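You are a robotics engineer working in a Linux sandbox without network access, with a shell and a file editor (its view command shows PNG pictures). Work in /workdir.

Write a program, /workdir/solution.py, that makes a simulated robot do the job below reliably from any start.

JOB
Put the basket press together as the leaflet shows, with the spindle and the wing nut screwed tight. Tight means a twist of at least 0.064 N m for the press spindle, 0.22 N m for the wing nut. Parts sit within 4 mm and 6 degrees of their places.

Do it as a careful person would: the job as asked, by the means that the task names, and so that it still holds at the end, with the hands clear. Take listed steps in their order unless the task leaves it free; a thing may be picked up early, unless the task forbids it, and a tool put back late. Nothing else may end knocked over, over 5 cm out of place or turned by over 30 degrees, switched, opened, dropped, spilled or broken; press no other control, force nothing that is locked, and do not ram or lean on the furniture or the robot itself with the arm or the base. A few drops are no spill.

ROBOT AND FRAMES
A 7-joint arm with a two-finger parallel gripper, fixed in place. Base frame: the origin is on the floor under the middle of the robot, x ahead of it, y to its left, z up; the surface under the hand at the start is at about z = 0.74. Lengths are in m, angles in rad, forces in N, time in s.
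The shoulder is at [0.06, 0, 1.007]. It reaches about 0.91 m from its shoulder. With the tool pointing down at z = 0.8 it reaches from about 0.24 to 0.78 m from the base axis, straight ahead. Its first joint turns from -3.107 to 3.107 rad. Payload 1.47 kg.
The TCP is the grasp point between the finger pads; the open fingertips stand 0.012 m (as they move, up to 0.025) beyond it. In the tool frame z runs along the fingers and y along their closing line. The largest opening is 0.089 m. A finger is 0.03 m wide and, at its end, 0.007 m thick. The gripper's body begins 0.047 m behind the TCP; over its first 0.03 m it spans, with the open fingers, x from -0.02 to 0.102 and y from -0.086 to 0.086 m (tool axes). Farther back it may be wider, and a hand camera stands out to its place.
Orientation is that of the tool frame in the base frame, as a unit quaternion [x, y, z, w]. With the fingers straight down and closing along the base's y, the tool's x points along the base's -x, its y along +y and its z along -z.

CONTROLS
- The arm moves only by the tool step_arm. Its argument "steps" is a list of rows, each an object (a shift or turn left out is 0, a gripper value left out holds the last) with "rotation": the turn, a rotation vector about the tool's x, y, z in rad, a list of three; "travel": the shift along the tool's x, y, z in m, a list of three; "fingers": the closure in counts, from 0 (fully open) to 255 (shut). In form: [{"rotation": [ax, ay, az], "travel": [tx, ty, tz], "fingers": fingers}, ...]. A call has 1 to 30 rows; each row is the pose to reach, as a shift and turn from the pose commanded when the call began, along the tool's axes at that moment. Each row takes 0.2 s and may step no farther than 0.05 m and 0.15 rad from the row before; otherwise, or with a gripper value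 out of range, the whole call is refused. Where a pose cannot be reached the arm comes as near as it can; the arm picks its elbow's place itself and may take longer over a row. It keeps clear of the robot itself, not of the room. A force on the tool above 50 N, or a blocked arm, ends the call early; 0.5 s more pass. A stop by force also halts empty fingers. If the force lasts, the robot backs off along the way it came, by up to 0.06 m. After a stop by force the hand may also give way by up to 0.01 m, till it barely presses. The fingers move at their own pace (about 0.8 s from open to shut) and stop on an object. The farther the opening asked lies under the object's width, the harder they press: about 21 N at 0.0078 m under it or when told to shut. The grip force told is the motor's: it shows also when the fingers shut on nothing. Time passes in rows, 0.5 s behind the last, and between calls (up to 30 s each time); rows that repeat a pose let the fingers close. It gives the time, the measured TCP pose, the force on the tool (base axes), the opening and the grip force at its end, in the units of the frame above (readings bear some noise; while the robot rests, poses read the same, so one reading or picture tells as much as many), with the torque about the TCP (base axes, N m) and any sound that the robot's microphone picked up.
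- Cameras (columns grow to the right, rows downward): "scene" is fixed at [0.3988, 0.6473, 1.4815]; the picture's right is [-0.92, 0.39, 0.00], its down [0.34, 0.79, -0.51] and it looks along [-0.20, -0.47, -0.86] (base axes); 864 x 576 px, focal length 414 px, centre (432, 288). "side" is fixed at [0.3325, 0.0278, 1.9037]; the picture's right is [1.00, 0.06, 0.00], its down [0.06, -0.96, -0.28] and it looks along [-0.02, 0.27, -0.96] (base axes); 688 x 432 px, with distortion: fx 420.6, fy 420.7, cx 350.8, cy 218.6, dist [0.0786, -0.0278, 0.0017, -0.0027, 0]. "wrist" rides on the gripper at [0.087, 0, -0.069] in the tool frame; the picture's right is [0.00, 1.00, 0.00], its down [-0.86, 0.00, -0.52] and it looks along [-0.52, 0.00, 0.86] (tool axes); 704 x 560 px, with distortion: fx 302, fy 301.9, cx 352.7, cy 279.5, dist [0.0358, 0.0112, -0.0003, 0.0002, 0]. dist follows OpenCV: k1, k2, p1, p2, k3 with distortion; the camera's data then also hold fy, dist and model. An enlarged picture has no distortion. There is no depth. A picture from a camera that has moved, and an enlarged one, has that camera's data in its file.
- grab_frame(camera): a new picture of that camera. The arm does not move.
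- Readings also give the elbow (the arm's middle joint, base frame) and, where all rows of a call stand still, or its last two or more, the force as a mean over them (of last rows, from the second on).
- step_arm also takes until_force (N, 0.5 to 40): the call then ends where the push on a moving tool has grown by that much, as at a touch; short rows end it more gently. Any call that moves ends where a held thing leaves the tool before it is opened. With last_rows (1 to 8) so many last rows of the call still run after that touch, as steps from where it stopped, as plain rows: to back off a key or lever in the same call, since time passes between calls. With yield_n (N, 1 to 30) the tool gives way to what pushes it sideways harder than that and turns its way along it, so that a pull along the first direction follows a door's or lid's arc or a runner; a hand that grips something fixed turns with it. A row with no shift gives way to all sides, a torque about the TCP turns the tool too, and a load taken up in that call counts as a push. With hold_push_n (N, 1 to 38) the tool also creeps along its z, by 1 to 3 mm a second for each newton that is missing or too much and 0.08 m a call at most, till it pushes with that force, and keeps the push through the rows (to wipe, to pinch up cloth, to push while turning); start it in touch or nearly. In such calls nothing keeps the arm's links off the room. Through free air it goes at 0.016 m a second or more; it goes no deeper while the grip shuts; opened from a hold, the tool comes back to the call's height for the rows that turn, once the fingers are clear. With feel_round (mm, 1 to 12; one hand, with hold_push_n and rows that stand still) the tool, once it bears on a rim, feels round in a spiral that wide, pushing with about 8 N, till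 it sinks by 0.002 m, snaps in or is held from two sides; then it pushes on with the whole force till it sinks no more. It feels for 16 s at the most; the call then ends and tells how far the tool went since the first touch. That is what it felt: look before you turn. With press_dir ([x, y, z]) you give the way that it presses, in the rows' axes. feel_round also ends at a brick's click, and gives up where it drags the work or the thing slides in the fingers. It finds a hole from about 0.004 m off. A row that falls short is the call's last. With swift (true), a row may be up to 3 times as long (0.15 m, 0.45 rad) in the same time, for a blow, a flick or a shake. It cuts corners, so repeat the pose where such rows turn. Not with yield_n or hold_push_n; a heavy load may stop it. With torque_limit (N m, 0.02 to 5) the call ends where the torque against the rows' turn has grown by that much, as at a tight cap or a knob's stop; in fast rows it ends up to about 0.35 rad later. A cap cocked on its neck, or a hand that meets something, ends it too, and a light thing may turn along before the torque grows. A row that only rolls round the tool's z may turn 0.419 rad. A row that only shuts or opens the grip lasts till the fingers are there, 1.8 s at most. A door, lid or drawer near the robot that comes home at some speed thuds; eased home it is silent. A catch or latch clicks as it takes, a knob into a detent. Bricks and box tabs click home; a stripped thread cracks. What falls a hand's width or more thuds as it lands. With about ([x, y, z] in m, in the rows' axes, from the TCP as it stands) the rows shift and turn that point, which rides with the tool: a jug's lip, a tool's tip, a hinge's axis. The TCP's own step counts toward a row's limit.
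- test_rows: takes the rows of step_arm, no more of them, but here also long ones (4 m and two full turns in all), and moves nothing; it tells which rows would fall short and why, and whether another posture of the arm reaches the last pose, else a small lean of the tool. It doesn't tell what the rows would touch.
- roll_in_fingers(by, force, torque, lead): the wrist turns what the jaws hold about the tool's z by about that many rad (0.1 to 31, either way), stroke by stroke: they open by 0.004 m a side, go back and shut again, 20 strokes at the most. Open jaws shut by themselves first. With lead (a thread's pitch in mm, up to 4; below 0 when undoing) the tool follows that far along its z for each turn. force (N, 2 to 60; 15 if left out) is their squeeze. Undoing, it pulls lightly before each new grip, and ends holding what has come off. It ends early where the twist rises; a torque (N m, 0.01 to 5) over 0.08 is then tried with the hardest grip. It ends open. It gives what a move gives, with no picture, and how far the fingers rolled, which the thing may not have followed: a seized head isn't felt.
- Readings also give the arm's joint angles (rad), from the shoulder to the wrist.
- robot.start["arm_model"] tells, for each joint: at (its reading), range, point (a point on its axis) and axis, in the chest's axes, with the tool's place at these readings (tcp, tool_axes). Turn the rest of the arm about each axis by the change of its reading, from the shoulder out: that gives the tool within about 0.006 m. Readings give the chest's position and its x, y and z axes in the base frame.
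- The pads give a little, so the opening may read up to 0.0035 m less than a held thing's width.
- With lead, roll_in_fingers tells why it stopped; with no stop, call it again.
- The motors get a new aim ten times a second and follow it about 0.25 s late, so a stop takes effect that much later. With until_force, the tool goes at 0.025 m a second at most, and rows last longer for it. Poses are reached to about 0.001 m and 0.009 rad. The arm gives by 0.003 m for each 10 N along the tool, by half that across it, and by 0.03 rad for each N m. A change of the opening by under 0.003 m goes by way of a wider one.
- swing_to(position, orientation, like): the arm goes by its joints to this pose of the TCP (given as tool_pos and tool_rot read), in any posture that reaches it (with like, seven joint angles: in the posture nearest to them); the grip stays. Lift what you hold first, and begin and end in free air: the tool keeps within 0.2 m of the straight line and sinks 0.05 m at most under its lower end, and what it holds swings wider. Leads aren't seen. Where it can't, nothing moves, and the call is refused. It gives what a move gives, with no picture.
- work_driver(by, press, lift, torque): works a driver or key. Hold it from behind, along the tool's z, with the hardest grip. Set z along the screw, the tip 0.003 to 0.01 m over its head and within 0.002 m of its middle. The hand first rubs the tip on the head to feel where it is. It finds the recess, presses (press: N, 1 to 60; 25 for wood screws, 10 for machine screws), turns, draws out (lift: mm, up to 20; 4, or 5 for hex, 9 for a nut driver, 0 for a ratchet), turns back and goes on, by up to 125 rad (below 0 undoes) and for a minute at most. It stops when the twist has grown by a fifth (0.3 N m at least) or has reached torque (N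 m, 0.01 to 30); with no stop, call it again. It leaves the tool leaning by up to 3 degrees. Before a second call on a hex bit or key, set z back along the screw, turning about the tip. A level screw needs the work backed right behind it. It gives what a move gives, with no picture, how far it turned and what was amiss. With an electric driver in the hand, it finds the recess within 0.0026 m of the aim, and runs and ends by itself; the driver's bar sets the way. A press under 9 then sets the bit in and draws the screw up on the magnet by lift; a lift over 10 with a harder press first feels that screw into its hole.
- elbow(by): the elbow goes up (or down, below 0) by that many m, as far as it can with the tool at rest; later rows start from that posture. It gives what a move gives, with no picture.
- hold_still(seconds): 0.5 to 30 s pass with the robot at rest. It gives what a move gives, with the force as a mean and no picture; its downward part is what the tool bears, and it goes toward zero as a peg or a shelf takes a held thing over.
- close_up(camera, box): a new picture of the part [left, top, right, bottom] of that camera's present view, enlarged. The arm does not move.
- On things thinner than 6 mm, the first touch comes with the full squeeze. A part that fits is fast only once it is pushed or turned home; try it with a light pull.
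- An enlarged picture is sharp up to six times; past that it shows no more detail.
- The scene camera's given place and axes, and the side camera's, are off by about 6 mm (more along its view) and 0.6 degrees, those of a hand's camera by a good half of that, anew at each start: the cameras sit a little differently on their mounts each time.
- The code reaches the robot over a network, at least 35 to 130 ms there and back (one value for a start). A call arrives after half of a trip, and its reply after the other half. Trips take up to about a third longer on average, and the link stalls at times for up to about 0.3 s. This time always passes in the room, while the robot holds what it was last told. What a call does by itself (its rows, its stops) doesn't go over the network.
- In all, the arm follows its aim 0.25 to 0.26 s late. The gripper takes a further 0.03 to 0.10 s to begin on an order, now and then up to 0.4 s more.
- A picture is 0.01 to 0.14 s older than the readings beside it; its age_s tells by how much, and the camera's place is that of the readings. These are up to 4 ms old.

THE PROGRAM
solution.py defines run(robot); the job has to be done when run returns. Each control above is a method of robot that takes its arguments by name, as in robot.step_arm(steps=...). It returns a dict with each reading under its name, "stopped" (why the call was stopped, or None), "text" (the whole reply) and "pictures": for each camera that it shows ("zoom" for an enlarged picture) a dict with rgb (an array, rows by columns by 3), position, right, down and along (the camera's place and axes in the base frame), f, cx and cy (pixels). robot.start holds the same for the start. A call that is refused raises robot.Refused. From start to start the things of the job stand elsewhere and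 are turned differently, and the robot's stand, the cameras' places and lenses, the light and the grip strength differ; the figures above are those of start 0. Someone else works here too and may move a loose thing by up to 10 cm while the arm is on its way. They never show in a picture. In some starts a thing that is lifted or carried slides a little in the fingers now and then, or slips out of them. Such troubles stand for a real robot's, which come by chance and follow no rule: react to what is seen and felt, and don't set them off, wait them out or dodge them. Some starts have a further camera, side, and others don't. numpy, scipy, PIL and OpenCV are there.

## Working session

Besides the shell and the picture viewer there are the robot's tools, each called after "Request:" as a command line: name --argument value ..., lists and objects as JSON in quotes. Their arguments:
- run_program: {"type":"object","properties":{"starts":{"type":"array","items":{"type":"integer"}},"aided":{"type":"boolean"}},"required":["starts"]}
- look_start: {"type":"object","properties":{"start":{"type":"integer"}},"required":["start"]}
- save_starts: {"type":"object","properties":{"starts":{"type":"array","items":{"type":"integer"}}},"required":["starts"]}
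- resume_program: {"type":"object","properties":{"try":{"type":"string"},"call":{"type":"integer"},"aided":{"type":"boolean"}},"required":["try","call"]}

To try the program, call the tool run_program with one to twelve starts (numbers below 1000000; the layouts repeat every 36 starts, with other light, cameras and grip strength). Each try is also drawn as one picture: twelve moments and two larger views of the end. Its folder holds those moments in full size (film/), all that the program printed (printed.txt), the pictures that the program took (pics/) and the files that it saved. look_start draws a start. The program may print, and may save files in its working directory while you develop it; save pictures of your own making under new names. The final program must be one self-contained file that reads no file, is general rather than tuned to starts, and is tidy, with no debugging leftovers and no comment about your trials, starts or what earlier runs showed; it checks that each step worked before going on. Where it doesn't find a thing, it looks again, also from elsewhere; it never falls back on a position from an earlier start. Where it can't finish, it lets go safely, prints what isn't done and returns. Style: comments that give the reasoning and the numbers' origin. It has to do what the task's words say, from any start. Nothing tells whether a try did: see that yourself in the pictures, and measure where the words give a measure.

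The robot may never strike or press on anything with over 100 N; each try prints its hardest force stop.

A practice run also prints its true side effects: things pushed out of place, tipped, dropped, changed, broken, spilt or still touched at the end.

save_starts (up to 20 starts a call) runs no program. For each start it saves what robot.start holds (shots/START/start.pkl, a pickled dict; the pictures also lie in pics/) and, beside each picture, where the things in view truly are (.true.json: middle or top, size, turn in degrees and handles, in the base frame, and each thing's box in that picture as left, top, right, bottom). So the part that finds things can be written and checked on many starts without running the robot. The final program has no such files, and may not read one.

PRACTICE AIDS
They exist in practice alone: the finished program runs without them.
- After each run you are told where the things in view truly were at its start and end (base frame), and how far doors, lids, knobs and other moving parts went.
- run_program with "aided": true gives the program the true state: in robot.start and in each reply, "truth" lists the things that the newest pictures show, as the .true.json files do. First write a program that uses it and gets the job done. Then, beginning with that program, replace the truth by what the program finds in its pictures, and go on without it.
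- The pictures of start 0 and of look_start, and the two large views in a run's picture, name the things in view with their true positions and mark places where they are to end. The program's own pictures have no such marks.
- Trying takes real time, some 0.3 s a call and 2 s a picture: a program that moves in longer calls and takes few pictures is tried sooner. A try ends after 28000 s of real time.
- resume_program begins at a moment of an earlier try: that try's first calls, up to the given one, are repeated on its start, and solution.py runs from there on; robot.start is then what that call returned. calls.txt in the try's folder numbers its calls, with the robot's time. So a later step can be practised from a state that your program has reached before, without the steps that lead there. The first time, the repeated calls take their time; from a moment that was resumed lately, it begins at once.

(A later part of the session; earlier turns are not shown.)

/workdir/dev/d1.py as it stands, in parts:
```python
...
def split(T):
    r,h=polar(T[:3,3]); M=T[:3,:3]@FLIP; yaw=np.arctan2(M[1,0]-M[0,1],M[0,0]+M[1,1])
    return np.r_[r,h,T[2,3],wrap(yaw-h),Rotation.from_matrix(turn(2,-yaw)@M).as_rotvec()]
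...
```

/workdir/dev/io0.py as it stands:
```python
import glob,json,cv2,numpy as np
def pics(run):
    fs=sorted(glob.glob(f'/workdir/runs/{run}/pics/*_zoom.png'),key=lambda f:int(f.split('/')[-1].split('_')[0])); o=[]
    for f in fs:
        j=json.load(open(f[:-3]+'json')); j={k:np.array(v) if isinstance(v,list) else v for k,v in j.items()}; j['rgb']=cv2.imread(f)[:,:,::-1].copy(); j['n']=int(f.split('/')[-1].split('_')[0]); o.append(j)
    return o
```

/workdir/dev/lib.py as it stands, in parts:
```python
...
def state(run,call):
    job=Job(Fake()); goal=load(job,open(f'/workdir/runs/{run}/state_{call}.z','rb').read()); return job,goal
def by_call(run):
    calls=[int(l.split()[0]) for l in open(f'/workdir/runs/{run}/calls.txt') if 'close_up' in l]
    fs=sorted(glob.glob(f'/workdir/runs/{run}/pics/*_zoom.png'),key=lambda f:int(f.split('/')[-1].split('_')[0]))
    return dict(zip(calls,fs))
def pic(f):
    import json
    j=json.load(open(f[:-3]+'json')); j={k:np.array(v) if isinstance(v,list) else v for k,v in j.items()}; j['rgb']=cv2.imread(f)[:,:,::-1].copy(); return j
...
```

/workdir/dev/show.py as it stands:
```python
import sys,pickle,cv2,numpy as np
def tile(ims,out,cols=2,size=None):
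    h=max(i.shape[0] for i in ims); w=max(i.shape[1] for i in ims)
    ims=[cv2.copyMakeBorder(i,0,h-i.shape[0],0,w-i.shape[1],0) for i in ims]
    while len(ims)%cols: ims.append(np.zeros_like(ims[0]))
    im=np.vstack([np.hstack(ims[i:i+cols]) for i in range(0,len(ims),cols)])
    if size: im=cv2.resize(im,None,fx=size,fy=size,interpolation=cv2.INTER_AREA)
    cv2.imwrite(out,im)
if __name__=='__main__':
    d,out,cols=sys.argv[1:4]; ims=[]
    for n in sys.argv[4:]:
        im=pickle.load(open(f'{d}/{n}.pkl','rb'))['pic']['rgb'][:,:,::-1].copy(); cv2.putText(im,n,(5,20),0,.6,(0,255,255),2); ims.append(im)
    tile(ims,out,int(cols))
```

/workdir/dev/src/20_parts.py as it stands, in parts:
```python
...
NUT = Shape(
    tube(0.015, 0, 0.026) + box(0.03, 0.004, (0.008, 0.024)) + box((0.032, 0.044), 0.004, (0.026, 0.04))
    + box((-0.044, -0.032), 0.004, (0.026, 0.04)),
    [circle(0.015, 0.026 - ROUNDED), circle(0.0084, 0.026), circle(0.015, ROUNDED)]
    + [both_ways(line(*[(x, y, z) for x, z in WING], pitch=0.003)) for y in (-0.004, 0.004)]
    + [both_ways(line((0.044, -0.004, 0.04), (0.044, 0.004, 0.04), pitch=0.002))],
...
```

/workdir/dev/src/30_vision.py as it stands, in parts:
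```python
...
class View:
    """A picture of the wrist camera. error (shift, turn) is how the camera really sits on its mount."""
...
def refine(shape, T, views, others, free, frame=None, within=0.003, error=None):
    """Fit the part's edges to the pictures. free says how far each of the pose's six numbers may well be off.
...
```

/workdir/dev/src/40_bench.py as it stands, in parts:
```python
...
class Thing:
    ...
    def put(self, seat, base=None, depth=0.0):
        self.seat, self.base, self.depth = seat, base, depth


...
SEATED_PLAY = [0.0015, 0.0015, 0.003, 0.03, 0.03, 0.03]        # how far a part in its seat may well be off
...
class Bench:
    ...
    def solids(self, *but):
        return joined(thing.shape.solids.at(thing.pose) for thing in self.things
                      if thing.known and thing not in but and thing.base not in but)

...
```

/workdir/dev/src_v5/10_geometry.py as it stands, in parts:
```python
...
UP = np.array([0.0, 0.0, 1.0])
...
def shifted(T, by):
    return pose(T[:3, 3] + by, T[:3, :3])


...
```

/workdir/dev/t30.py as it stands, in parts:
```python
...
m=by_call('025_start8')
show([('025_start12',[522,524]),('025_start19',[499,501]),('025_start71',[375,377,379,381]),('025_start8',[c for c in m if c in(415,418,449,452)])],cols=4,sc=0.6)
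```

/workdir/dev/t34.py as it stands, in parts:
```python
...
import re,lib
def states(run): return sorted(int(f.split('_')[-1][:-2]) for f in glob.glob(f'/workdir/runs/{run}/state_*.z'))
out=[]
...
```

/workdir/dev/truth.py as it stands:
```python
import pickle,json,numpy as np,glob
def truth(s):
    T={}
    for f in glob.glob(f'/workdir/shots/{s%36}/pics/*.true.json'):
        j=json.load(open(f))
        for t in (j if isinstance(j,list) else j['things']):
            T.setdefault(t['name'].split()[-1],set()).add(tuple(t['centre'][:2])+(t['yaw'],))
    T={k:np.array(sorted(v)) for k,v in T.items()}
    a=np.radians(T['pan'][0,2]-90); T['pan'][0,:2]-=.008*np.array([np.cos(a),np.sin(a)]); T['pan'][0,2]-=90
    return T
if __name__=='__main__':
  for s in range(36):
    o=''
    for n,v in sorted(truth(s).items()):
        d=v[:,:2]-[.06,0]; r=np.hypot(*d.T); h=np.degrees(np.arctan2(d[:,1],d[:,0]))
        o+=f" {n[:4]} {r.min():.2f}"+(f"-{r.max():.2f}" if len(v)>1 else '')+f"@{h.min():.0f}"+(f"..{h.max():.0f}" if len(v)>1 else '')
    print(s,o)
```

View /workdir/dev/a.jpg

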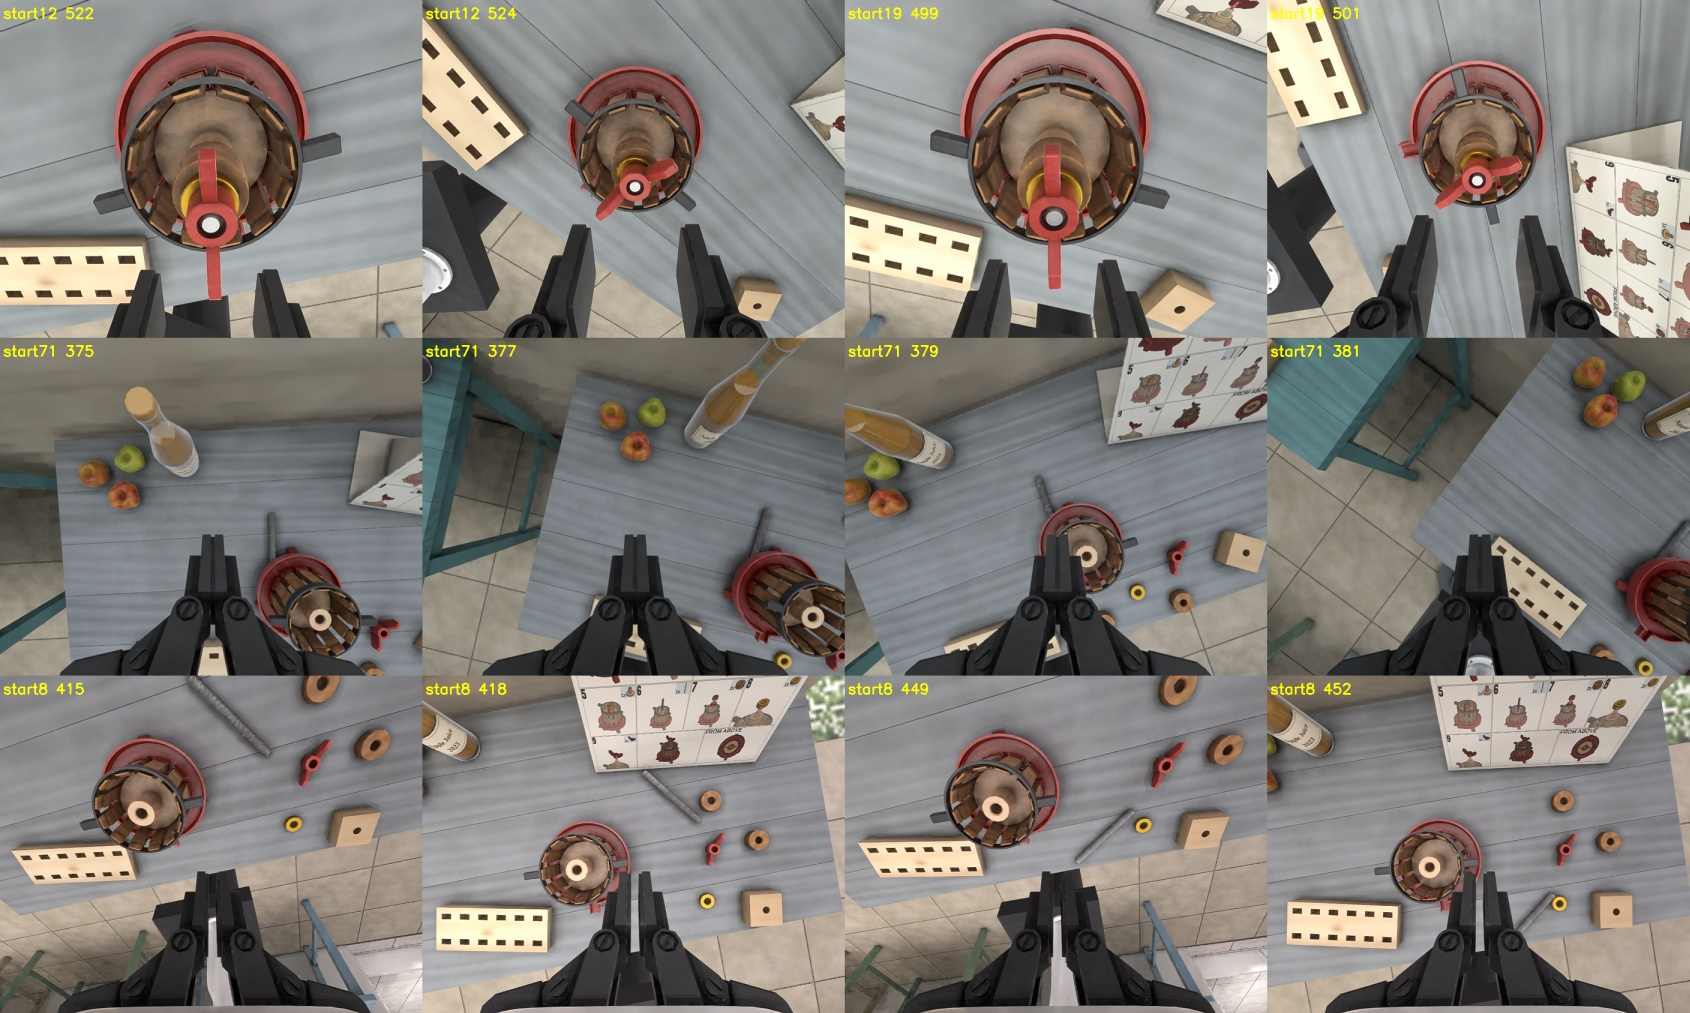

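```bash
cd /workdir && grep "rolled\|measure spindle" runs/025_start{12,19,31}/log.txt runs/023_start{23,5}/log.txt runs/024_start3/log.txt runs/021_start44/log.txt | cut -c1-330; cd dev; cat > t35.py <<'E'
from lib import *
for run,st,cs in (('025_start12',0,(522,524,526)),('025_start19',0,(499,501,503))):
    st=max(k for k in (int(f.split('_')[-1][:-2]) for f in glob.glob(f'/workdir/runs/{run}/state_*.z')) if k<=cs[0])
    job,goal=state(run,st); b=job.bench; m=by_call(run)
    b.nut.put(goal.seat,b.pan)
    V=[View(pic(m[c]),0.037,job.arm.error) for c in cs]
    for dz in (0,-0.005,-0.008,-0.011,-0.014):
        T,s=refine(NUT,shifted(b.nut.pose,dz*UP),V,b.solids(b.nut),SEATED_PLAY); print(run,dz,round(s,2),(T-b.nut.pose)[:3,3]*1000)
E
python3 t35.py
```

```text
runs/025_start12/log.txt:[400 676] measure spindle 0.59 [-0.026 -0.396 -0.571] [ 0.463  0.031 -0.001]
runs/025_start12/log.txt:[417 710] measure spindle 0.74 [ 0.029 -0.039  0.162] [-0.02   0.045  0.001]
runs/025_start12/log.txt:[426 780] rolled -8.00 0]] fingers rolled: 18.5 strokes: 7 None
runs/025_start12/log.txt:[429 784] measure spindle 0.73 [ 0.011 -0.146 -0.451] [-0.084  0.106  0.001]
runs/025_start12/log.txt:[438 829] !! roll_in_fingers ['mean force: [0.03, 0.18, 0.02]', 'fingers rolled: 6.545', 'strokes: 5', 'stopped: the twist at the wrist rose to the torque asked for']
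runs/025_start12/log.txt:[438 829] rolled -3.30 0]] fingers rolled: 6.545 strokes: 5 stopped: the twist at the wrist rose to the torque asked for the twist at the wrist rose to the torque asked for
runs/025_start12/log.txt:[441 832] measure spindle 0.69 [-0.142  0.044 -0.771] [0.001 0.121 0.002]
runs/025_start19/log.txt:[379 636] measure spindle 0.62 [ 0.045 -0.151  0.168] [-0.027  0.171  0.001]
runs/025_start19/log.txt:[400 670] measure spindle 0.74 [0.068 0.187 0.716] [ 0.088  0.119 -0.   ]
runs/025_start19/log.txt:[409 740] rolled -9.30 0]] fingers rolled: 18.326 strokes: 7 None
runs/025_start19/log.txt:[412 744] measure spindle 0.72 [ 0.05  -0.125  1.422] [0.049 0.012 0.   ]
runs/025_start19/log.txt:[421 788] !! roll_in_fingers ['mean force: [-0.21, -0.01, 0.04]', 'fingers rolled: 6.423', 'strokes: 5', 'stopped: the twist at the wrist rose to the torque asked for']
runs/025_start19/log.txt:[421 788] rolled -3.20 0]] fingers rolled: 6.423 strokes: 5 stopped: the twist at the wrist rose to the torque asked for the twist at the wrist rose to the torque asked for
runs/025_start19/log.txt:[424 791] measure spindle 0.67 [-0.038 -0.033  0.407] [ 0.014  0.18  -0.001]
runs/025_start31/log.txt:[425 739] measure spindle 0.64 [ 0.006 -0.219 -1.354] [ 0.102 -0.001 -0.   ]
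runs/025_start31/log.txt:[443 775] measure spindle 0.70 [-0.072  0.149  0.404] [-0.101  0.264 -0.   ]
runs/025_start31/log.txt:[452 846] rolled -9.00 0]] fingers rolled: 19.024 strokes: 7 None
runs/025_start31/log.txt:[455 850] measure spindle 0.70 [-0.164  0.319 -0.063] [ 0.022  0.221 -0.001]
runs/025_start31/log.txt:[464 887] !! roll_in_fingers ['mean force: [0.13, 0.03, 0.06]', 'fingers rolled: 5.428', 'strokes: 4', 'stopped: the twist at the wrist rose to the torque asked for']
runs/025_start31/log.txt:[464 887] rolled -3.40 0]] fingers rolled: 5.428 strokes: 4 stopped: the twist at the wrist rose to the torque asked for the twist at the wrist rose to the torque asked for
runs/025_start31/log.txt:[467 890] measure spindle 0.71 [-0.16   0.11  -0.163] [-0.158  0.3   -0.   ]
runs/023_start23/log.txt:[453 748] measure spindle 0.71 [-0.423  0.211 -0.807] [0.234 0.409 0.041]
runs/023_start23/log.txt:[472 778] measure spindle 0.71 [-0.153  0.257  0.028] [ 0.171  0.075 -0.   ]
runs/023_start23/log.txt:[501 823] measure spindle 0.75 [-0.042 -0.18   1.613] [-0.069  0.268  0.001]
runs/023_start23/log.txt:[510 894] rolled -8.50 0]] fingers rolled: 18.326 strokes: 7 None
runs/023_start23/log.txt:[513 898] measure spindle 0.87 [ 0.022 -0.042  1.448] [-0.059  0.367 -0.001]
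runs/023_start23/log.txt:[522 943] !! roll_in_fingers ['mean force: [-0.07, -0.13, -0.04]', 'fingers rolled: 6.702', 'strokes: 5', 'stopped: the twist at the wrist rose to the torque asked for']
runs/023_start23/log.txt:[522 943] rolled -2.90 0]] fingers rolled: 6.702 strokes: 5 stopped: the twist at the wrist rose to the torque asked for the twist at the wrist rose to the torque asked for
runs/023_start23/log.txt:[525 946] measure spindle 0.87 [-0.016 -0.099  1.263] [-0.098  0.467 -0.   ]
runs/023_start5/log.txt:[456 787] measure spindle 0.75 [0.244 0.27  0.79 ] [-0.325  0.02  -0.   ]
runs/023_start5/log.txt:[472 820] measure spindle 0.75 [-0.123 -0.067  1.402] [-0.119  0.083  0.   ]
runs/023_start5/log.txt:[481 890] rolled -8.10 0]] fingers rolled: 18.326 strokes: 7 None
runs/023_start5/log.txt:[484 894] measure spindle 0.74 [-0.138  0.002  0.766] [-0.121  0.12  -0.   ]
runs/023_start5/log.txt:[493 940] !! roll_in_fingers ['mean force: [0.02, 0.05, 0.06]', 'fingers rolled: 6.702', 'strokes: 5', 'stopped: the twist at the wrist rose to the torque asked for']
runs/023_start5/log.txt:[493 940] rolled -2.10 0]] fingers rolled: 6.702 strokes: 5 stopped: the twist at the wrist rose to the torque asked for the twist at the wrist rose to the torque asked for
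runs/023_start5/log.txt:[496 943] measure spindle 0.71 [-0.154  0.072  0.587] [-0.127  0.146 -0.   ]
runs/024_start3/log.txt:[531 937] measure spindle 0.69 [ 0.277 -0.185  0.024] [-0.112 -0.116 -0.001]
runs/024_start3/log.txt:[550 970] measure spindle 0.70 [ 0.074 -0.098  1.161] [-0.107  0.157  0.002]
runs/024_start3/log.txt:[559 1041] rolled -8.60 0]] fingers rolled: 18.5 strokes: 7 None
runs/024_start3/log.txt:[562 1045] measure spindle 0.78 [-0.056 -0.138  0.874] [-0.132  0.162 -0.   ]
runs/024_start3/log.txt:[571 1090] !! roll_in_fingers ['mean force: [-0.03, 0.0, 0.08]', 'fingers rolled: 6.423', 'strokes: 5', 'stopped: the twist at the wrist rose to the torque asked for']
runs/024_start3/log.txt:[571 1090] rolled -3.10 0]] fingers rolled: 6.423 strokes: 5 stopped: the twist at the wrist rose to the torque asked for the twist at the wrist rose to the torque asked for
runs/024_start3/log.txt:[574 1094] measure spindle 0.70 [ 0.093 -0.131  0.312] [-0.214  0.152 -0.   ]
runs/021_start44/log.txt:[329 556] measure spindle 0.80 [ 0.079 -0.132  1.469] [-0.007  0.146 -0.001]
runs/021_start44/log.txt:[338 626] rolled -9.40 0]] fingers rolled: 18.326 strokes: 7 None
runs/021_start44/log.txt:[341 630] measure spindle 0.82 [ 0.013 -0.265  2.015] [-0.064 -0.019  0.001]
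runs/021_start44/log.txt:[350 675] !! roll_in_fingers ['mean force: [-0.11, 0.02, 0.07]', 'fingers rolled: 6.702', 'strokes: 5', 'stopped: the twist at the wrist rose to the torque asked for']
runs/021_start44/log.txt:[350 675] rolled -2.90 0]] fingers rolled: 6.702 strokes: 5 stopped: the twist at the wrist rose to the torque asked for the twist at the wrist rose to the torque asked for
runs/021_start44/log.txt:[353 678] measure spindle 0.81 [-0.009 -0.134  0.509] [-0.035  0.172 -0.   ]
025_start12 0 0.29 [ 0.133 -0.117 -1.688]
025_start12 -0.005 0.83 [  0.037  -0.462 -11.11 ]
025_start12 -0.008 0.83 [  0.02   -0.463 -11.142]
025_start12 -0.011 0.83 [  0.022  -0.472 -11.192]
025_start12 -0.014 0.83 [  0.012  -0.472 -11.24 ]
025_start19 0 0.27 [-0.379  0.146 -0.   ]
025_start19 -0.005 0.81 [ -0.854   0.197 -11.819]
025_start19 -0.008 0.81 [ -0.885   0.189 -11.884]
025_start19 -0.011 0.81 [ -0.892   0.208 -11.958]
025_start19 -0.014 0.81 [ -0.921   0.195 -12.019]
```

View /workdir/dev/leaf.png

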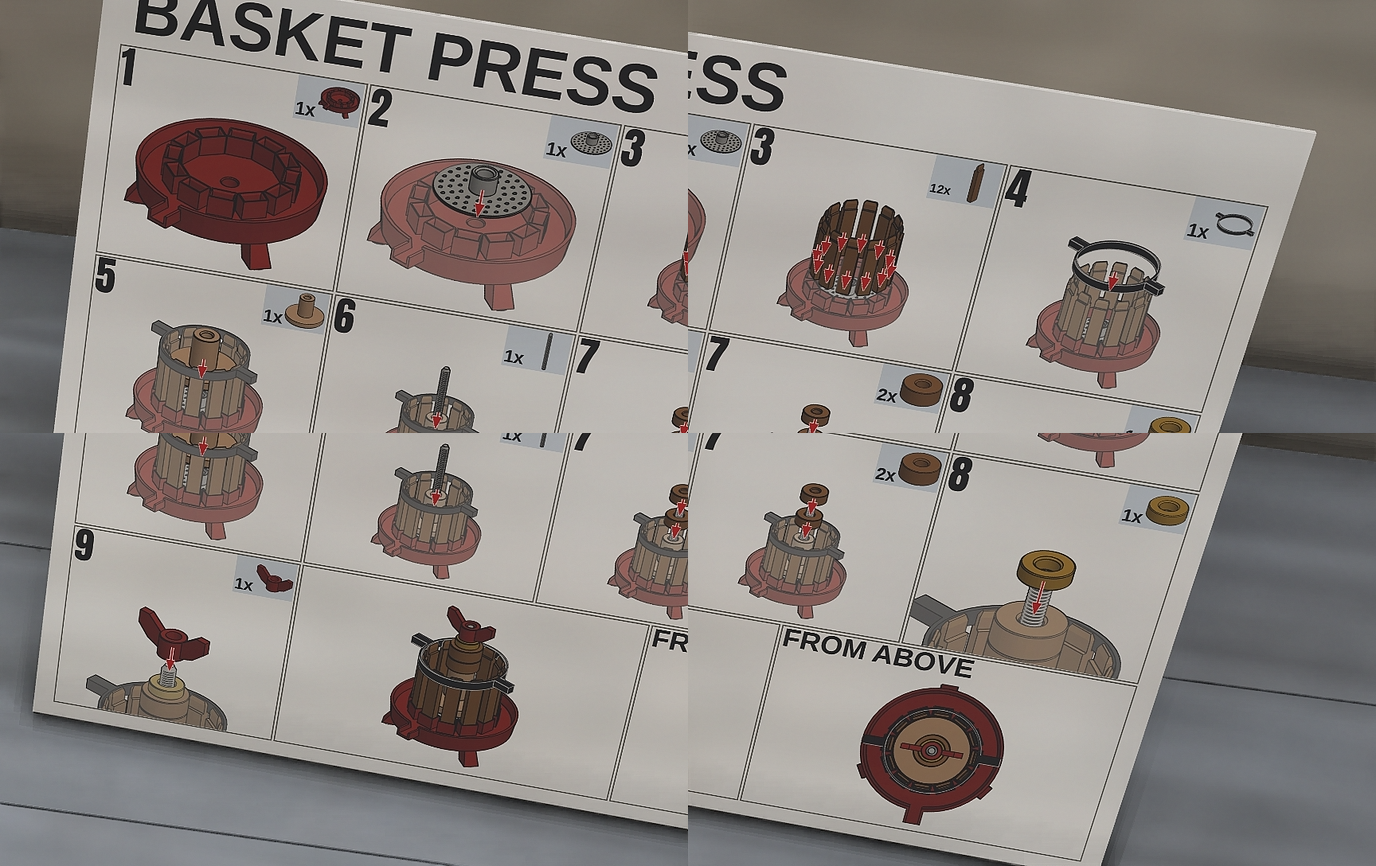

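```bash
cd /workdir; wc -l dev/src/*.py; cat dev/build.py; ls; ls dev
```

```text
  187 dev/src/10_geometry.py
  255 dev/src/20_parts.py
  265 dev/src/30_vision.py
  213 dev/src/40_bench.py
  150 dev/src/50_arm.py
  221 dev/src/60_plan.py
  343 dev/src/70_job.py
  255 dev/src/80_press.py
 1889 total
"""build.py final | dev [RUN CALL] [x=experiment.py]"""
import sys,glob,base64,re
src=''.join(open(f).read() for f in sorted(glob.glob('/workdir/dev/src/*.py')))
a=[x for x in sys.argv[1:] if not x.startswith('x=')]; xs=[x[2:] for x in sys.argv if x.startswith('x=')]
if a[0]=='final': src=''.join(l for l in src.splitlines(True) if not l.rstrip().endswith('#dev'))
else:
    blob=base64.b64encode(open(f'/workdir/runs/{a[1]}/state_{a[2]}.z','rb').read()).decode() if len(a)>1 else ''
    src+=f'\nRESUME={blob!r}\nRESUME_CALL={a[2] if len(a)>1 else 0}\n'+open('/workdir/dev/devtail.py').read()+''.join(open('/workdir/dev/'+x).read() for x in xs)
compile(src,'solution.py','exec'); open('/workdir/solution.py','w').write(src); print(len(src.splitlines()),'lines')
dev
pics
runs
shots
solution.py
start0
a.jpg
b.jpg
base0.py
build.py
c.jpg
cal23.pkl
d.jpg
d1.py
devtail.py
e.jpg
e1.py
e2.py
e3.py
e4.py
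e5.py
ed.py
fit0.py
h.py
held.pkl
held_res.pkl
io0.py
kin0.py
last.sh
leaf.png
lib.py
m_pan.py
m_rest.py
m_scene0.jpg
m_scene1.jpg
m_scene2.jpg
m_scene3.jpg
m_side0.jpg
m_side1.jpg
m_side2.jpg
m_side3.jpg
m_st.py
mont.py
pics.py
seated.pkl
show.py
slides.py
src
src_v1
src_v2
src_v3
src_v4
src_v5
stats.py
t1.py
t10.py
t11.py
t12.py
t13.py
t14.py
t15.py
t16.py
t17.py
t18.py
t19.py
t2.py
t20.py
t21.py
t22.py
t23.py
t24.py
t25.py
t26.py
t27.py
t28.py
t29.py
t3.py
t30.py
t31.py
t32.py
t33.py
t34.py
t35.py
t4.py
t5.py
t6.py
t7.py
t8.py
t9.py
top23.jpg
top29.jpg
truth.py
x1.py
x2.py
x3.py
x4.py
x5.py
```

```bash
cd /workdir; cat dev/src/10_geometry.py dev/src/20_parts.py
```

```text
import collections
import contextlib
import copy
import functools
import itertools

import cv2
import numpy as np
from scipy.ndimage import distance_transform_edt, gaussian_filter1d, map_coordinates
from scipy.optimize import least_squares
from scipy.spatial.transform import Rotation

PI = np.pi
UP = np.array([0.0, 0.0, 1.0])


# ---------------------------------------------------------------------------
# Poses (4 x 4 matrices) and solids
# ---------------------------------------------------------------------------

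def turn(axis, angle):
    """Rotation matrix about the x (0), y (1) or z (2) axis."""
    return Rotation.from_rotvec(np.eye(3)[axis] * angle).as_matrix()


def pose(p=(0, 0, 0), R=np.eye(3)):
    T = np.eye(4)
    T[:3, :3], T[:3, 3] = R, p
    return T


def upright(p, yaw=0.0):
    return pose(p, turn(2, yaw))


def spin(angle):
    return upright((0, 0, 0), angle)


def shifted(T, by):
    return pose(T[:3, 3] + by, T[:3, :3])


def at_height(T, z):
    return shifted(T, (z - T[2, 3]) * UP)


def inverse(T):
    return pose(-T[:3, :3].T @ T[:3, 3], T[:3, :3].T)


def apply(T, points):
    return np.asarray(points) @ T[:3, :3].T + T[:3, 3]


def rotvec(R):
    return Rotation.from_matrix(R[:3, :3]).as_rotvec()


def yaw_of(T):
    return np.arctan2(T[1, 0] - T[0, 1], T[0, 0] + T[1, 1])


def lean_of(T):
    return np.arccos(np.clip(T[2, 2], -1, 1))


def wrap(angle, period=2 * PI):
    return (angle + period / 2) % period - period / 2


def level(angle):
    """Level unit vector with this heading."""
    return np.array([np.cos(angle), np.sin(angle), 0.0])


def length(v):
    return np.linalg.norm(v, axis=-1)


def apart(A, B):
    """Level distance between two poses."""
    return length(A[:2, 3] - B[:2, 3])


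def close(A, B, shift, angle):
    """Whether two poses differ by less than this shift and this angle."""
    return length(A[:3, 3] - B[:3, 3]) < shift and length(rotvec(inverse(A) @ B)) < angle


def ramp(x, low, high):
    return np.clip((x - low) / (high - low), 0, 1)


CUBE = np.array(list(itertools.product((-1, 1), repeat=3)))
DRUM = np.array([level(k * PI / 8) + z * UP for k in range(16) for z in (-1, 1)])


class Solids:
    """A set of boxes and tubes, for clearances and for what hides what.

    Each has a pose, three half sizes and, for a tube, the radius of the middle of its wall (below 0
    for a box); the first half size of a tube is half its wall. skin holds points on the surfaces.
    """

    def __init__(self, poses=(), halves=(), radii=(), skin=()):
        self.poses, self.halves = np.reshape(poses, (-1, 4, 4)), np.reshape(halves, (-1, 3))
        self.radii, self.skin = np.reshape(radii, -1), np.reshape(skin, (-1, 3))

    def __add__(self, other):
        return joined([self, other])

    def at(self, T):
        return Solids(T @ self.poses, self.halves, self.radii, apply(T, self.skin))

    def near(self, points, within):
        """Those solids that may come within this distance of the points."""
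        centres = self.poses[:, :3, 3]
        sizes = self.halves + np.maximum(self.radii, 0)[:, None] * [1, 1, 0]
        reach = np.einsum('nij,nj->ni', abs(self.poses[:, :3, :3]), sizes) + within
        keep = ((centres + reach > points.min(0)) & (centres - reach < points.max(0))).all(1)
        return Solids(self.poses[keep], self.halves[keep], self.radii[keep])

    def distance(self, points):
        """Distance of each point from the nearest solid, below 0 inside one."""
        local = self.poses[:, :3, :3].transpose(0, 2, 1) @ (points.T - self.poses[:, :3, 3:])
        tubes = self.radii >= 0
        local[tubes, 0] = np.sqrt(local[tubes, 0] ** 2 + local[tubes, 1] ** 2) - self.radii[tubes, None]
        local[tubes, 1] = 0
        out = abs(local) - self.halves[..., None]
        return (np.sqrt((np.maximum(out, 0) ** 2).sum(1)) + np.minimum(out.max(1), 0)).min(0, initial=1)

    def gap(self, other, most=0.03):
        """The least distance from another set, or most if it is more."""
        for one, points in ((self, other.skin), (other, self.skin)):
            if len(one.skin):
                points = points[((points > one.skin.min(0) - most) & (points < one.skin.max(0) + most)).all(1)]
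                if len(points):
                    most = min(most, one.near(points, most).distance(points).min())
        return most

    def hide(self, points, eye):
        """Which of the points can't be seen from eye: each ray is walked in steps that skip no solid."""
        solids = self.near(np.vstack([points, eye]), 0)
        ways = length(eye - points)
        rays = (eye - points) / ways[:, None]
        gone = np.full(len(points), 0.002)
        hidden = np.zeros(len(points), bool)
        for _ in range(40):
            live = ~hidden & (gone < ways)
            gap = solids.distance(points[live] + gone[live, None] * rays[live])
            hidden[live] = gap < -0.0002
            gone[live] += np.maximum(gap, 0.0015)
        return hidden

    def corners(self):
        """For each solid, the points that span its hull."""
        for T, half, radius in zip(self.poses, self.halves, self.radii):
            yield apply(T, CUBE * half if radius < 0 else DRUM * [radius + half[0], radius + half[0], half[2]])


def joined(sets):
    sets = [Solids(), *sets]
    return Solids(*(np.concatenate([getattr(one, name) for one in sets])
                    for name in ('poses', 'halves', 'radii', 'skin')))


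def spaced(low, high, pitch=0.012):
    return np.linspace(low, high, int(np.ceil((high - low) / pitch)) + 1)


def spans(ranges):
    """Rows of a lower and an upper bound; a single number stands for minus and plus that."""
    return np.array([(-one, one) if np.isscalar(one) else sorted(one) for one in ranges])


def box(xs, ys, zs):
    bounds = spans([xs, ys, zs])
    grid = np.array(list(itertools.product(*(spaced(*pair) for pair in bounds))))
    return Solids(pose(bounds.mean(1)), np.ptp(bounds, axis=1) / 2, -1, grid[(grid[..., None] == bounds).any((1, 2))])


def tube(radius, bottom, top, bore=0.0):
    wall = (radius - bore) / 2 if bore else radius
    skin = [r * level(angle) + z * UP for r in spaced(bore, radius) for z in spaced(bottom, top)
            if r == radius or z in (bottom, top) for angle in np.linspace(0, 2 * PI, int(r * 600) + 6)]
    return Solids(pose((bottom + top) / 2 * UP), (wall, wall, (top - bottom) / 2), radius - wall, skin)


# ---------------------------------------------------------------------------
# The kit. Sizes were measured in enlarged pictures; each part's origin is the middle of its
# underside, with z up as the leaflet shows it.
# ---------------------------------------------------------------------------

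TABLE = 0.74                       # as the task gives it; the calibration corrects what is seen of it
FLOOR = 0.045                      # of the pan, above the table
SOCKET_RING, SOCKET_TOP = 0.062, 0.067
STAVE_SHOULDER, STAVE_TOP = 0.094, 0.110
RACK_FLOOR, RACK_TOP = 0.006, 0.028
RACK_HOLES = [(0.046 * (i - 2.5), y) for i in range(6) for y in (-0.032, 0.032)]
STAND_FLOOR, STAND_TOP = 0.004, 0.040
SPINDLE_LENGTH, TAPER = 0.196, 0.007
BORE = 0.0088                      # radius of the holes that go over the spindle, under their chamfers
ROUNDED = 0.0007                   # by so much a rounded corner shifts the edge that one sees
PITCH = 0.003                      # of the spindle's thread
SPINDLE_LOOSE, SPINDLE_HOME = 0.0403, 0.0293       # the height of its foot in the pan, set in and screwed down
NUT_LOOSE = 0.2103                 # the height of the wing nut where the thread begins


def circle(radius, z, ridge=False):
    """Samples of an edge: a row for each, with its place, its direction and whether it is a bright line."""
    angles = np.linspace(0, 2 * PI, int(np.clip(radius * 1500, 20, 100)), endpoint=False)
    c, s, one = np.cos(angles), np.sin(angles), np.ones_like(angles)
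    return np.c_[radius * c, radius * s, z * one, -s, c, 0 * one, ridge * one]


def line(*corners, pitch=0.004, ridge=False):
    """Samples of the straight edges from corner to corner."""
    rows = []
    for a, b in zip(np.array(corners[:-1], float), np.array(corners[1:], float)):
        count = max(2, int(length(b - a) / pitch))
        for share in np.arange(1, count + 1) / (count + 1):
            rows.append(np.r_[a + share * (b - a), (b - a) / length(b - a), ridge])
    return np.array(rows)


def frame(x, y, z, **how):
    return line((-x, -y, z), (x, -y, z), (x, y, z), (-x, y, z), (-x, -y, z), **how)


def posts(x, y, bottom, top, **how):
    return np.vstack([line((i, j, bottom), (i, j, top), **how) for i in (-x, x) for j in (-y, y)])


def moved(edges, T):
    return np.c_[apply(T, edges[:, :3]), edges[:, 3:6] @ T[:3, :3].T, edges[:, 6]]


def both_ways(edges):
    return np.vstack([edges, moved(edges, spin(PI))])


class Shape:
    """A part's solids and edges, and how to spot it: by its colour at the height of its main face.

    flanks are round walls (radius and height of the lower rim, then of the upper), whose outline depends
    on the view; period is the turn after which the part looks the same (0: it is round); blur is what it
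    takes to make its outline smooth.
    """

    def __init__(self, solids, edges, colour, face, flanks=(), period=0.0, blur=0.0005):
        self.solids, self.edges = solids, np.vstack(edges)
        self.colour, self.face, self.flanks, self.period, self.blur = colour, face, flanks, period, blur
        self.radius, self.height = length(solids.skin[:, :2]).max(), solids.skin[:, 2].max()
        self.outline = Solids(solids.poses, solids.halves + UP, solids.radii)      # as it is seen from above, at z = 0
        self.standing, self.rest = self, np.eye(4)

    def edges_from(self, eye):
        edges = [self.edges]
        for lower, bottom, upper, top in self.flanks:
            at_eye = lower + (upper - lower) * (eye[2] - bottom) / (top - bottom)
            if abs(at_eye) < length(eye[:2]):
                for angle in np.arctan2(eye[1], eye[0]) + np.arccos(at_eye / length(eye[:2])) * np.array([1, -1]):
                    edges.append(line(lower * level(angle) + bottom * UP, upper * level(angle) + top * UP,
                                      pitch=0.004 if lower == upper else 0.001))
        return np.vstack(edges)


class Fallen(Shape):
    """A long part that lies along x with its foot ahead, turned by roll about its length.

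    rest is the frame of the standing part in this one.
    """

    def __init__(self, standing, roll, width, height, colour, **more):
        rest = pose((standing.height / 2, 0, height / 2), turn(1, -PI / 2) @ turn(2, roll))
        super().__init__(standing.solids.at(rest), [moved(standing.edges, rest)], colour, height, period=PI, **more)
        self.outline = self.solids.at(pose(-height / 2 * UP))
        self.standing, self.rest, self.width = standing, rest, width

    def edges_from(self, eye):
        return moved(self.standing.edges_from(apply(inverse(self.rest), eye)), self.rest)


def socket_pose(k):
    """Of a stave in socket k, in the pan's frame, whose x points along the spout."""
    return spin(k * PI / 6) @ upright((SOCKET_RING, 0, FLOOR), PI / 2)


def ring_shape(radius, height, colour):
    return Shape(tube(radius, 0, height),
                 [circle(radius, height - ROUNDED), circle(radius, ROUNDED), circle(BORE, height - 0.0018)],
                 colour, height, [(radius, 0, radius, height)])


PAN = Shape(
    tube(0.098, 0, FLOOR - 0.002) + tube(0.1, 0.04, 0.059, bore=0.0958) + box((0.1, 0.124), 0.012, (0, 0.056))
    + tube(0.0708, 0.04, SOCKET_TOP - 0.001, bore=0.0535)
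    + joined(box((0.085, 0.106), 0.012, (0, 0.02)).at(spin(foot)) for foot in (PI / 3, PI, -PI / 3)),
    [circle(0.1, 0.059), circle(0.0958, 0.059), circle(0.0083, FLOOR - 0.001)]
    + [moved(frame(0.0132, 0.0082, SOCKET_TOP - FLOOR, pitch=0.006, ridge=True), socket_pose(k)) for k in range(12)],
    'red', 0.055, period=2 * PI)
DISC = Shape(
    tube(0.0505, 0, 0.003) + tube(0.014, 0, 0.024),
    [circle(0.0505, 0), circle(0.0505, 0.003), circle(0.014, 0.024 - ROUNDED), circle(BORE, 0.022)],
    'bright', 0.003, [(0.014, 0.003, 0.014, 0.024)])
FOLLOWER = Shape(
    tube(0.054, 0, 0.016) + tube(0.021, 0, 0.074),
    [circle(0.054, 0.016), circle(0.054, ROUNDED), circle(0.021, 0.074 - ROUNDED), circle(BORE, 0.072)],
    'wood', 0.016, [(0.021, 0.016, 0.021, 0.074)])
BLOCK = ring_shape(0.026, 0.022, 'brown')
WASHER = ring_shape(0.0188, 0.012, 'yellow')
HOOP = Shape(
    tube(0.069, 0, 0.015, bore=0.066) + box((0.069, 0.098), 0.007, (0.002, 0.013))
    + box((-0.098, -0.069), 0.007, (0.002, 0.013)),
    [circle(radius, z) for radius in (0.066, 0.069) for z in (0, 0.015)]
    + [both_ways(line((0.07, -0.007, z), (0.098, -0.007, z), (0.098, 0.007, z), (0.07, 0.007, z), pitch=0.003))
       for z in (0.002, 0.013)],
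    'dark', 0.008, period=PI)
WING = [(0.015, 0.024), (0.032, 0.04), (0.044, 0.04), (0.044, 0.028)]       # a wing's back, from the hub outward
NUT = Shape(
    tube(0.015, 0, 0.026) + box(0.03, 0.004, (0.008, 0.024)) + box((0.032, 0.044), 0.004, (0.026, 0.04))
    + box((-0.044, -0.032), 0.004, (0.026, 0.04)),
    [circle(0.015, 0.026 - ROUNDED), circle(0.0084, 0.026), circle(0.015, ROUNDED)]
    + [both_ways(line(*[(x, y, z) for x, z in WING], pitch=0.003)) for y in (-0.004, 0.004)]
    + [both_ways(line((0.044, -0.004, 0.04), (0.044, 0.004, 0.04), pitch=0.002))],
    'red', 0.028, [(0.015, 0, 0.015, 0.026)], period=PI)
STAVE = Shape(      # the foot is chamfered for 3 mm, the tenon for its last 6 mm
    box(0.011, 0.006, (0.003, STAVE_SHOULDER)) + box(0.011, 0.0025, (STAVE_SHOULDER, 0.104))
    + box(0.009, 0.001, (0, STAVE_TOP)),
    [posts(0.011, 0.006, 0.003, STAVE_SHOULDER, pitch=0.006), frame(0.011, 0.006, 0.003, pitch=0.002),
     frame(0.011, 0.006, STAVE_SHOULDER, pitch=0.003), frame(0.009, 0.001, STAVE_TOP, pitch=0.004)]
    + [line((0.011 * i, 0.0025 * j, STAVE_SHOULDER), (0.011 * i, 0.0025 * j, 0.104), (0.009 * i, 0.001 * j, STAVE_TOP),
            pitch=0.002) for i in (-1, 1) for j in (-1, 1)],
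    'brown', STAVE_SHOULDER, period=PI)
RACK = Shape(
    box(0.143, 0.055, (0, RACK_TOP)),
    [frame(0.143, 0.055, z, pitch=0.008) for z in (0, RACK_TOP)]
    + [moved(frame(0.012, 0.007, RACK_TOP, pitch=0.006), pose((*hole, 0))) for hole in RACK_HOLES],
    'wood', RACK_TOP, period=PI)
STAND = Shape(
    box(0.04, 0.04, (0, STAND_TOP)),
    [frame(0.04, 0.04, 0), frame(0.04, 0.04, STAND_TOP), posts(0.04, 0.04, 0, STAND_TOP)],
    'wood', STAND_TOP, period=PI / 2)
SPINDLE = Shape(    # both ends are tapered
    tube(0.0079, TAPER, SPINDLE_LENGTH - TAPER) + tube(0.0045, 0, SPINDLE_LENGTH),
    [circle(0.0049, SPINDLE_LENGTH), circle(0.0049, 0), circle(0.0079, TAPER)], 'bright', SPINDLE_LENGTH,
    [(0.0079, TAPER, 0.0079, SPINDLE_LENGTH - TAPER), (0.0079, SPINDLE_LENGTH - TAPER, 0.0049, SPINDLE_LENGTH)])
FALLEN = [Fallen(STAVE, PI / 2, 0.022, 0.012, 'brown'), Fallen(STAVE, 0, 0.012, 0.022, 'brown'),
          Fallen(SPINDLE, 0, 0.016, 0.016, 'rough', blur=2 / 3 * PITCH)]


# ---------------------------------------------------------------------------
# The hand and the arm
# ---------------------------------------------------------------------------

SHOULDER = np.array([0.06, 0.0, 1.007])
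OPEN = 0.089
FLIP = np.diag([1.0, -1.0, -1.0])
# The wrist camera in the tool frame, as the task gives it: its axes are right, down and along.
MOUNT = pose((0.0867, 0, -0.0693), np.array([[0, 1, 0], [-0.8556, 0, -0.5176], [-0.5176, 0, 0.8556]]).T)
PICTURE, FOCUS = (704, 560), 302
# From arm_model: the wrist's centre lies so far behind the TCP and so far aside; the two links' lengths.
WRIST_BACK, WRIST_ASIDE, UPPER_ARM, FOREARM = 0.247, 0.076, 0.298, 0.351


def fingertip(width):
    """How far the fingertips stand beyond the TCP: they ride on links of 55 mm (12 mm open, 25 mm shut)."""
    return np.sqrt(0.055 ** 2 - (0.0355 - (OPEN - width) / 2) ** 2) - 0.030


# A finger from its tip on back, in stretches: half its breadth, its thickness, and where the stretch begins and ends.
PADS = ((0.015, 0.007, 0, 0.02), (0.015, 0.013, 0.02, 0.038))
LINKS = ((0.018, 0.034, 0.038, 0.07),)                     # with room to spare
LINKS_AS_SEEN = ((0.015, 0.013, 0.038, 0.048), (0.014, 0.018, 0.048, 0.054), (0.014, 0.026, 0.054, 0.06),
                 (0.014, 0.042, 0.06, 0.075))


@functools.lru_cache(None)
def finger_solids(width, links=LINKS):
    """Both fingers in the tool frame."""
    tip = fingertip(width)
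    return joined(box(half, (side * width / 2, side * (width / 2 + thick)), (tip - front, tip - back))
                  for side in (-1, 1) for half, thick, front, back in PADS + links)


PALM_AS_SEEN = box((-0.02, 0.021), 0.06, (-0.044, -0.09))
# The palm, the camera with its bracket, the gripper's body with the housing on its back, and the wrist.
HAND = (box((-0.02, 0.04), 0.06, (-0.047, -0.09)) + box((0.04, 0.108), 0.05, (-0.047, -0.105))
        + box((-0.065, 0.045), 0.055, (-0.09, -0.15)) + tube(0.05, -0.29, -0.15))


def hand_pose(p, yaw, tilt=0.0):
    """Fingers down, the camera on the side that yaw points to; a tilt swings the fingertips that way."""
    return pose(p, turn(2, yaw) @ FLIP @ turn(1, tilt))


def polar(p):
    """Distance and heading of a point from the arm's first axis."""
    return length(p[:2] - SHOULDER[:2]), np.arctan2(p[1] - SHOULDER[1], p[0] - SHOULDER[0])


def cartesian(distance, heading, z):
    return SHOULDER * [1, 1, 0] + distance * level(heading) + z * UP


def wrist_of(T):
    behind = T[:3, 3] - WRIST_BACK * T[:3, 2]
    out = behind - SHOULDER
    out -= (out @ T[:3, 2]) * T[:3, 2]
    return behind - WRIST_ASIDE * out / length(out)


def slack(T):
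    """How much farther the arm could stretch at this pose."""
    return UPPER_ARM + FOREARM - length(wrist_of(T) - SHOULDER)


def forearm_line(T):
    """Points along the forearm, with the elbow up."""
    wrist = wrist_of(T)
    span = min(length(wrist - SHOULDER), UPPER_ARM + FOREARM - 1e-6)
    along = (wrist - SHOULDER) / length(wrist - SHOULDER)
    across = UP - along[2] * along
    ahead = (span ** 2 + UPPER_ARM ** 2 - FOREARM ** 2) / (2 * span)
    elbow = SHOULDER + ahead * along + np.sqrt(max(0, UPPER_ARM ** 2 - ahead ** 2)) * across / length(across)
    return np.linspace(wrist, elbow, 12)


def roll_of(T):
    """How far the hand is turned against the arm, anticlockwise from above; 0 with the camera outward."""
    return wrap(yaw_of(T[:3, :3] @ FLIP) - polar(T[:3, 3])[1])


def to_joint_like(T):
    """A pose as distance, heading, height, roll and lean: straight lines in these suit the arm."""
    (distance, heading), roll = polar(T[:3, 3]), roll_of(T)
    return np.r_[distance, heading, T[2, 3], roll, rotvec(turn(2, -heading - roll) @ T[:3, :3] @ FLIP)]


def from_joint_like(c):
    return pose(cartesian(*c[:3]), turn(2, c[1] + c[3]) @ Rotation.from_rotvec(c[4:]).as_matrix() @ FLIP)
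```

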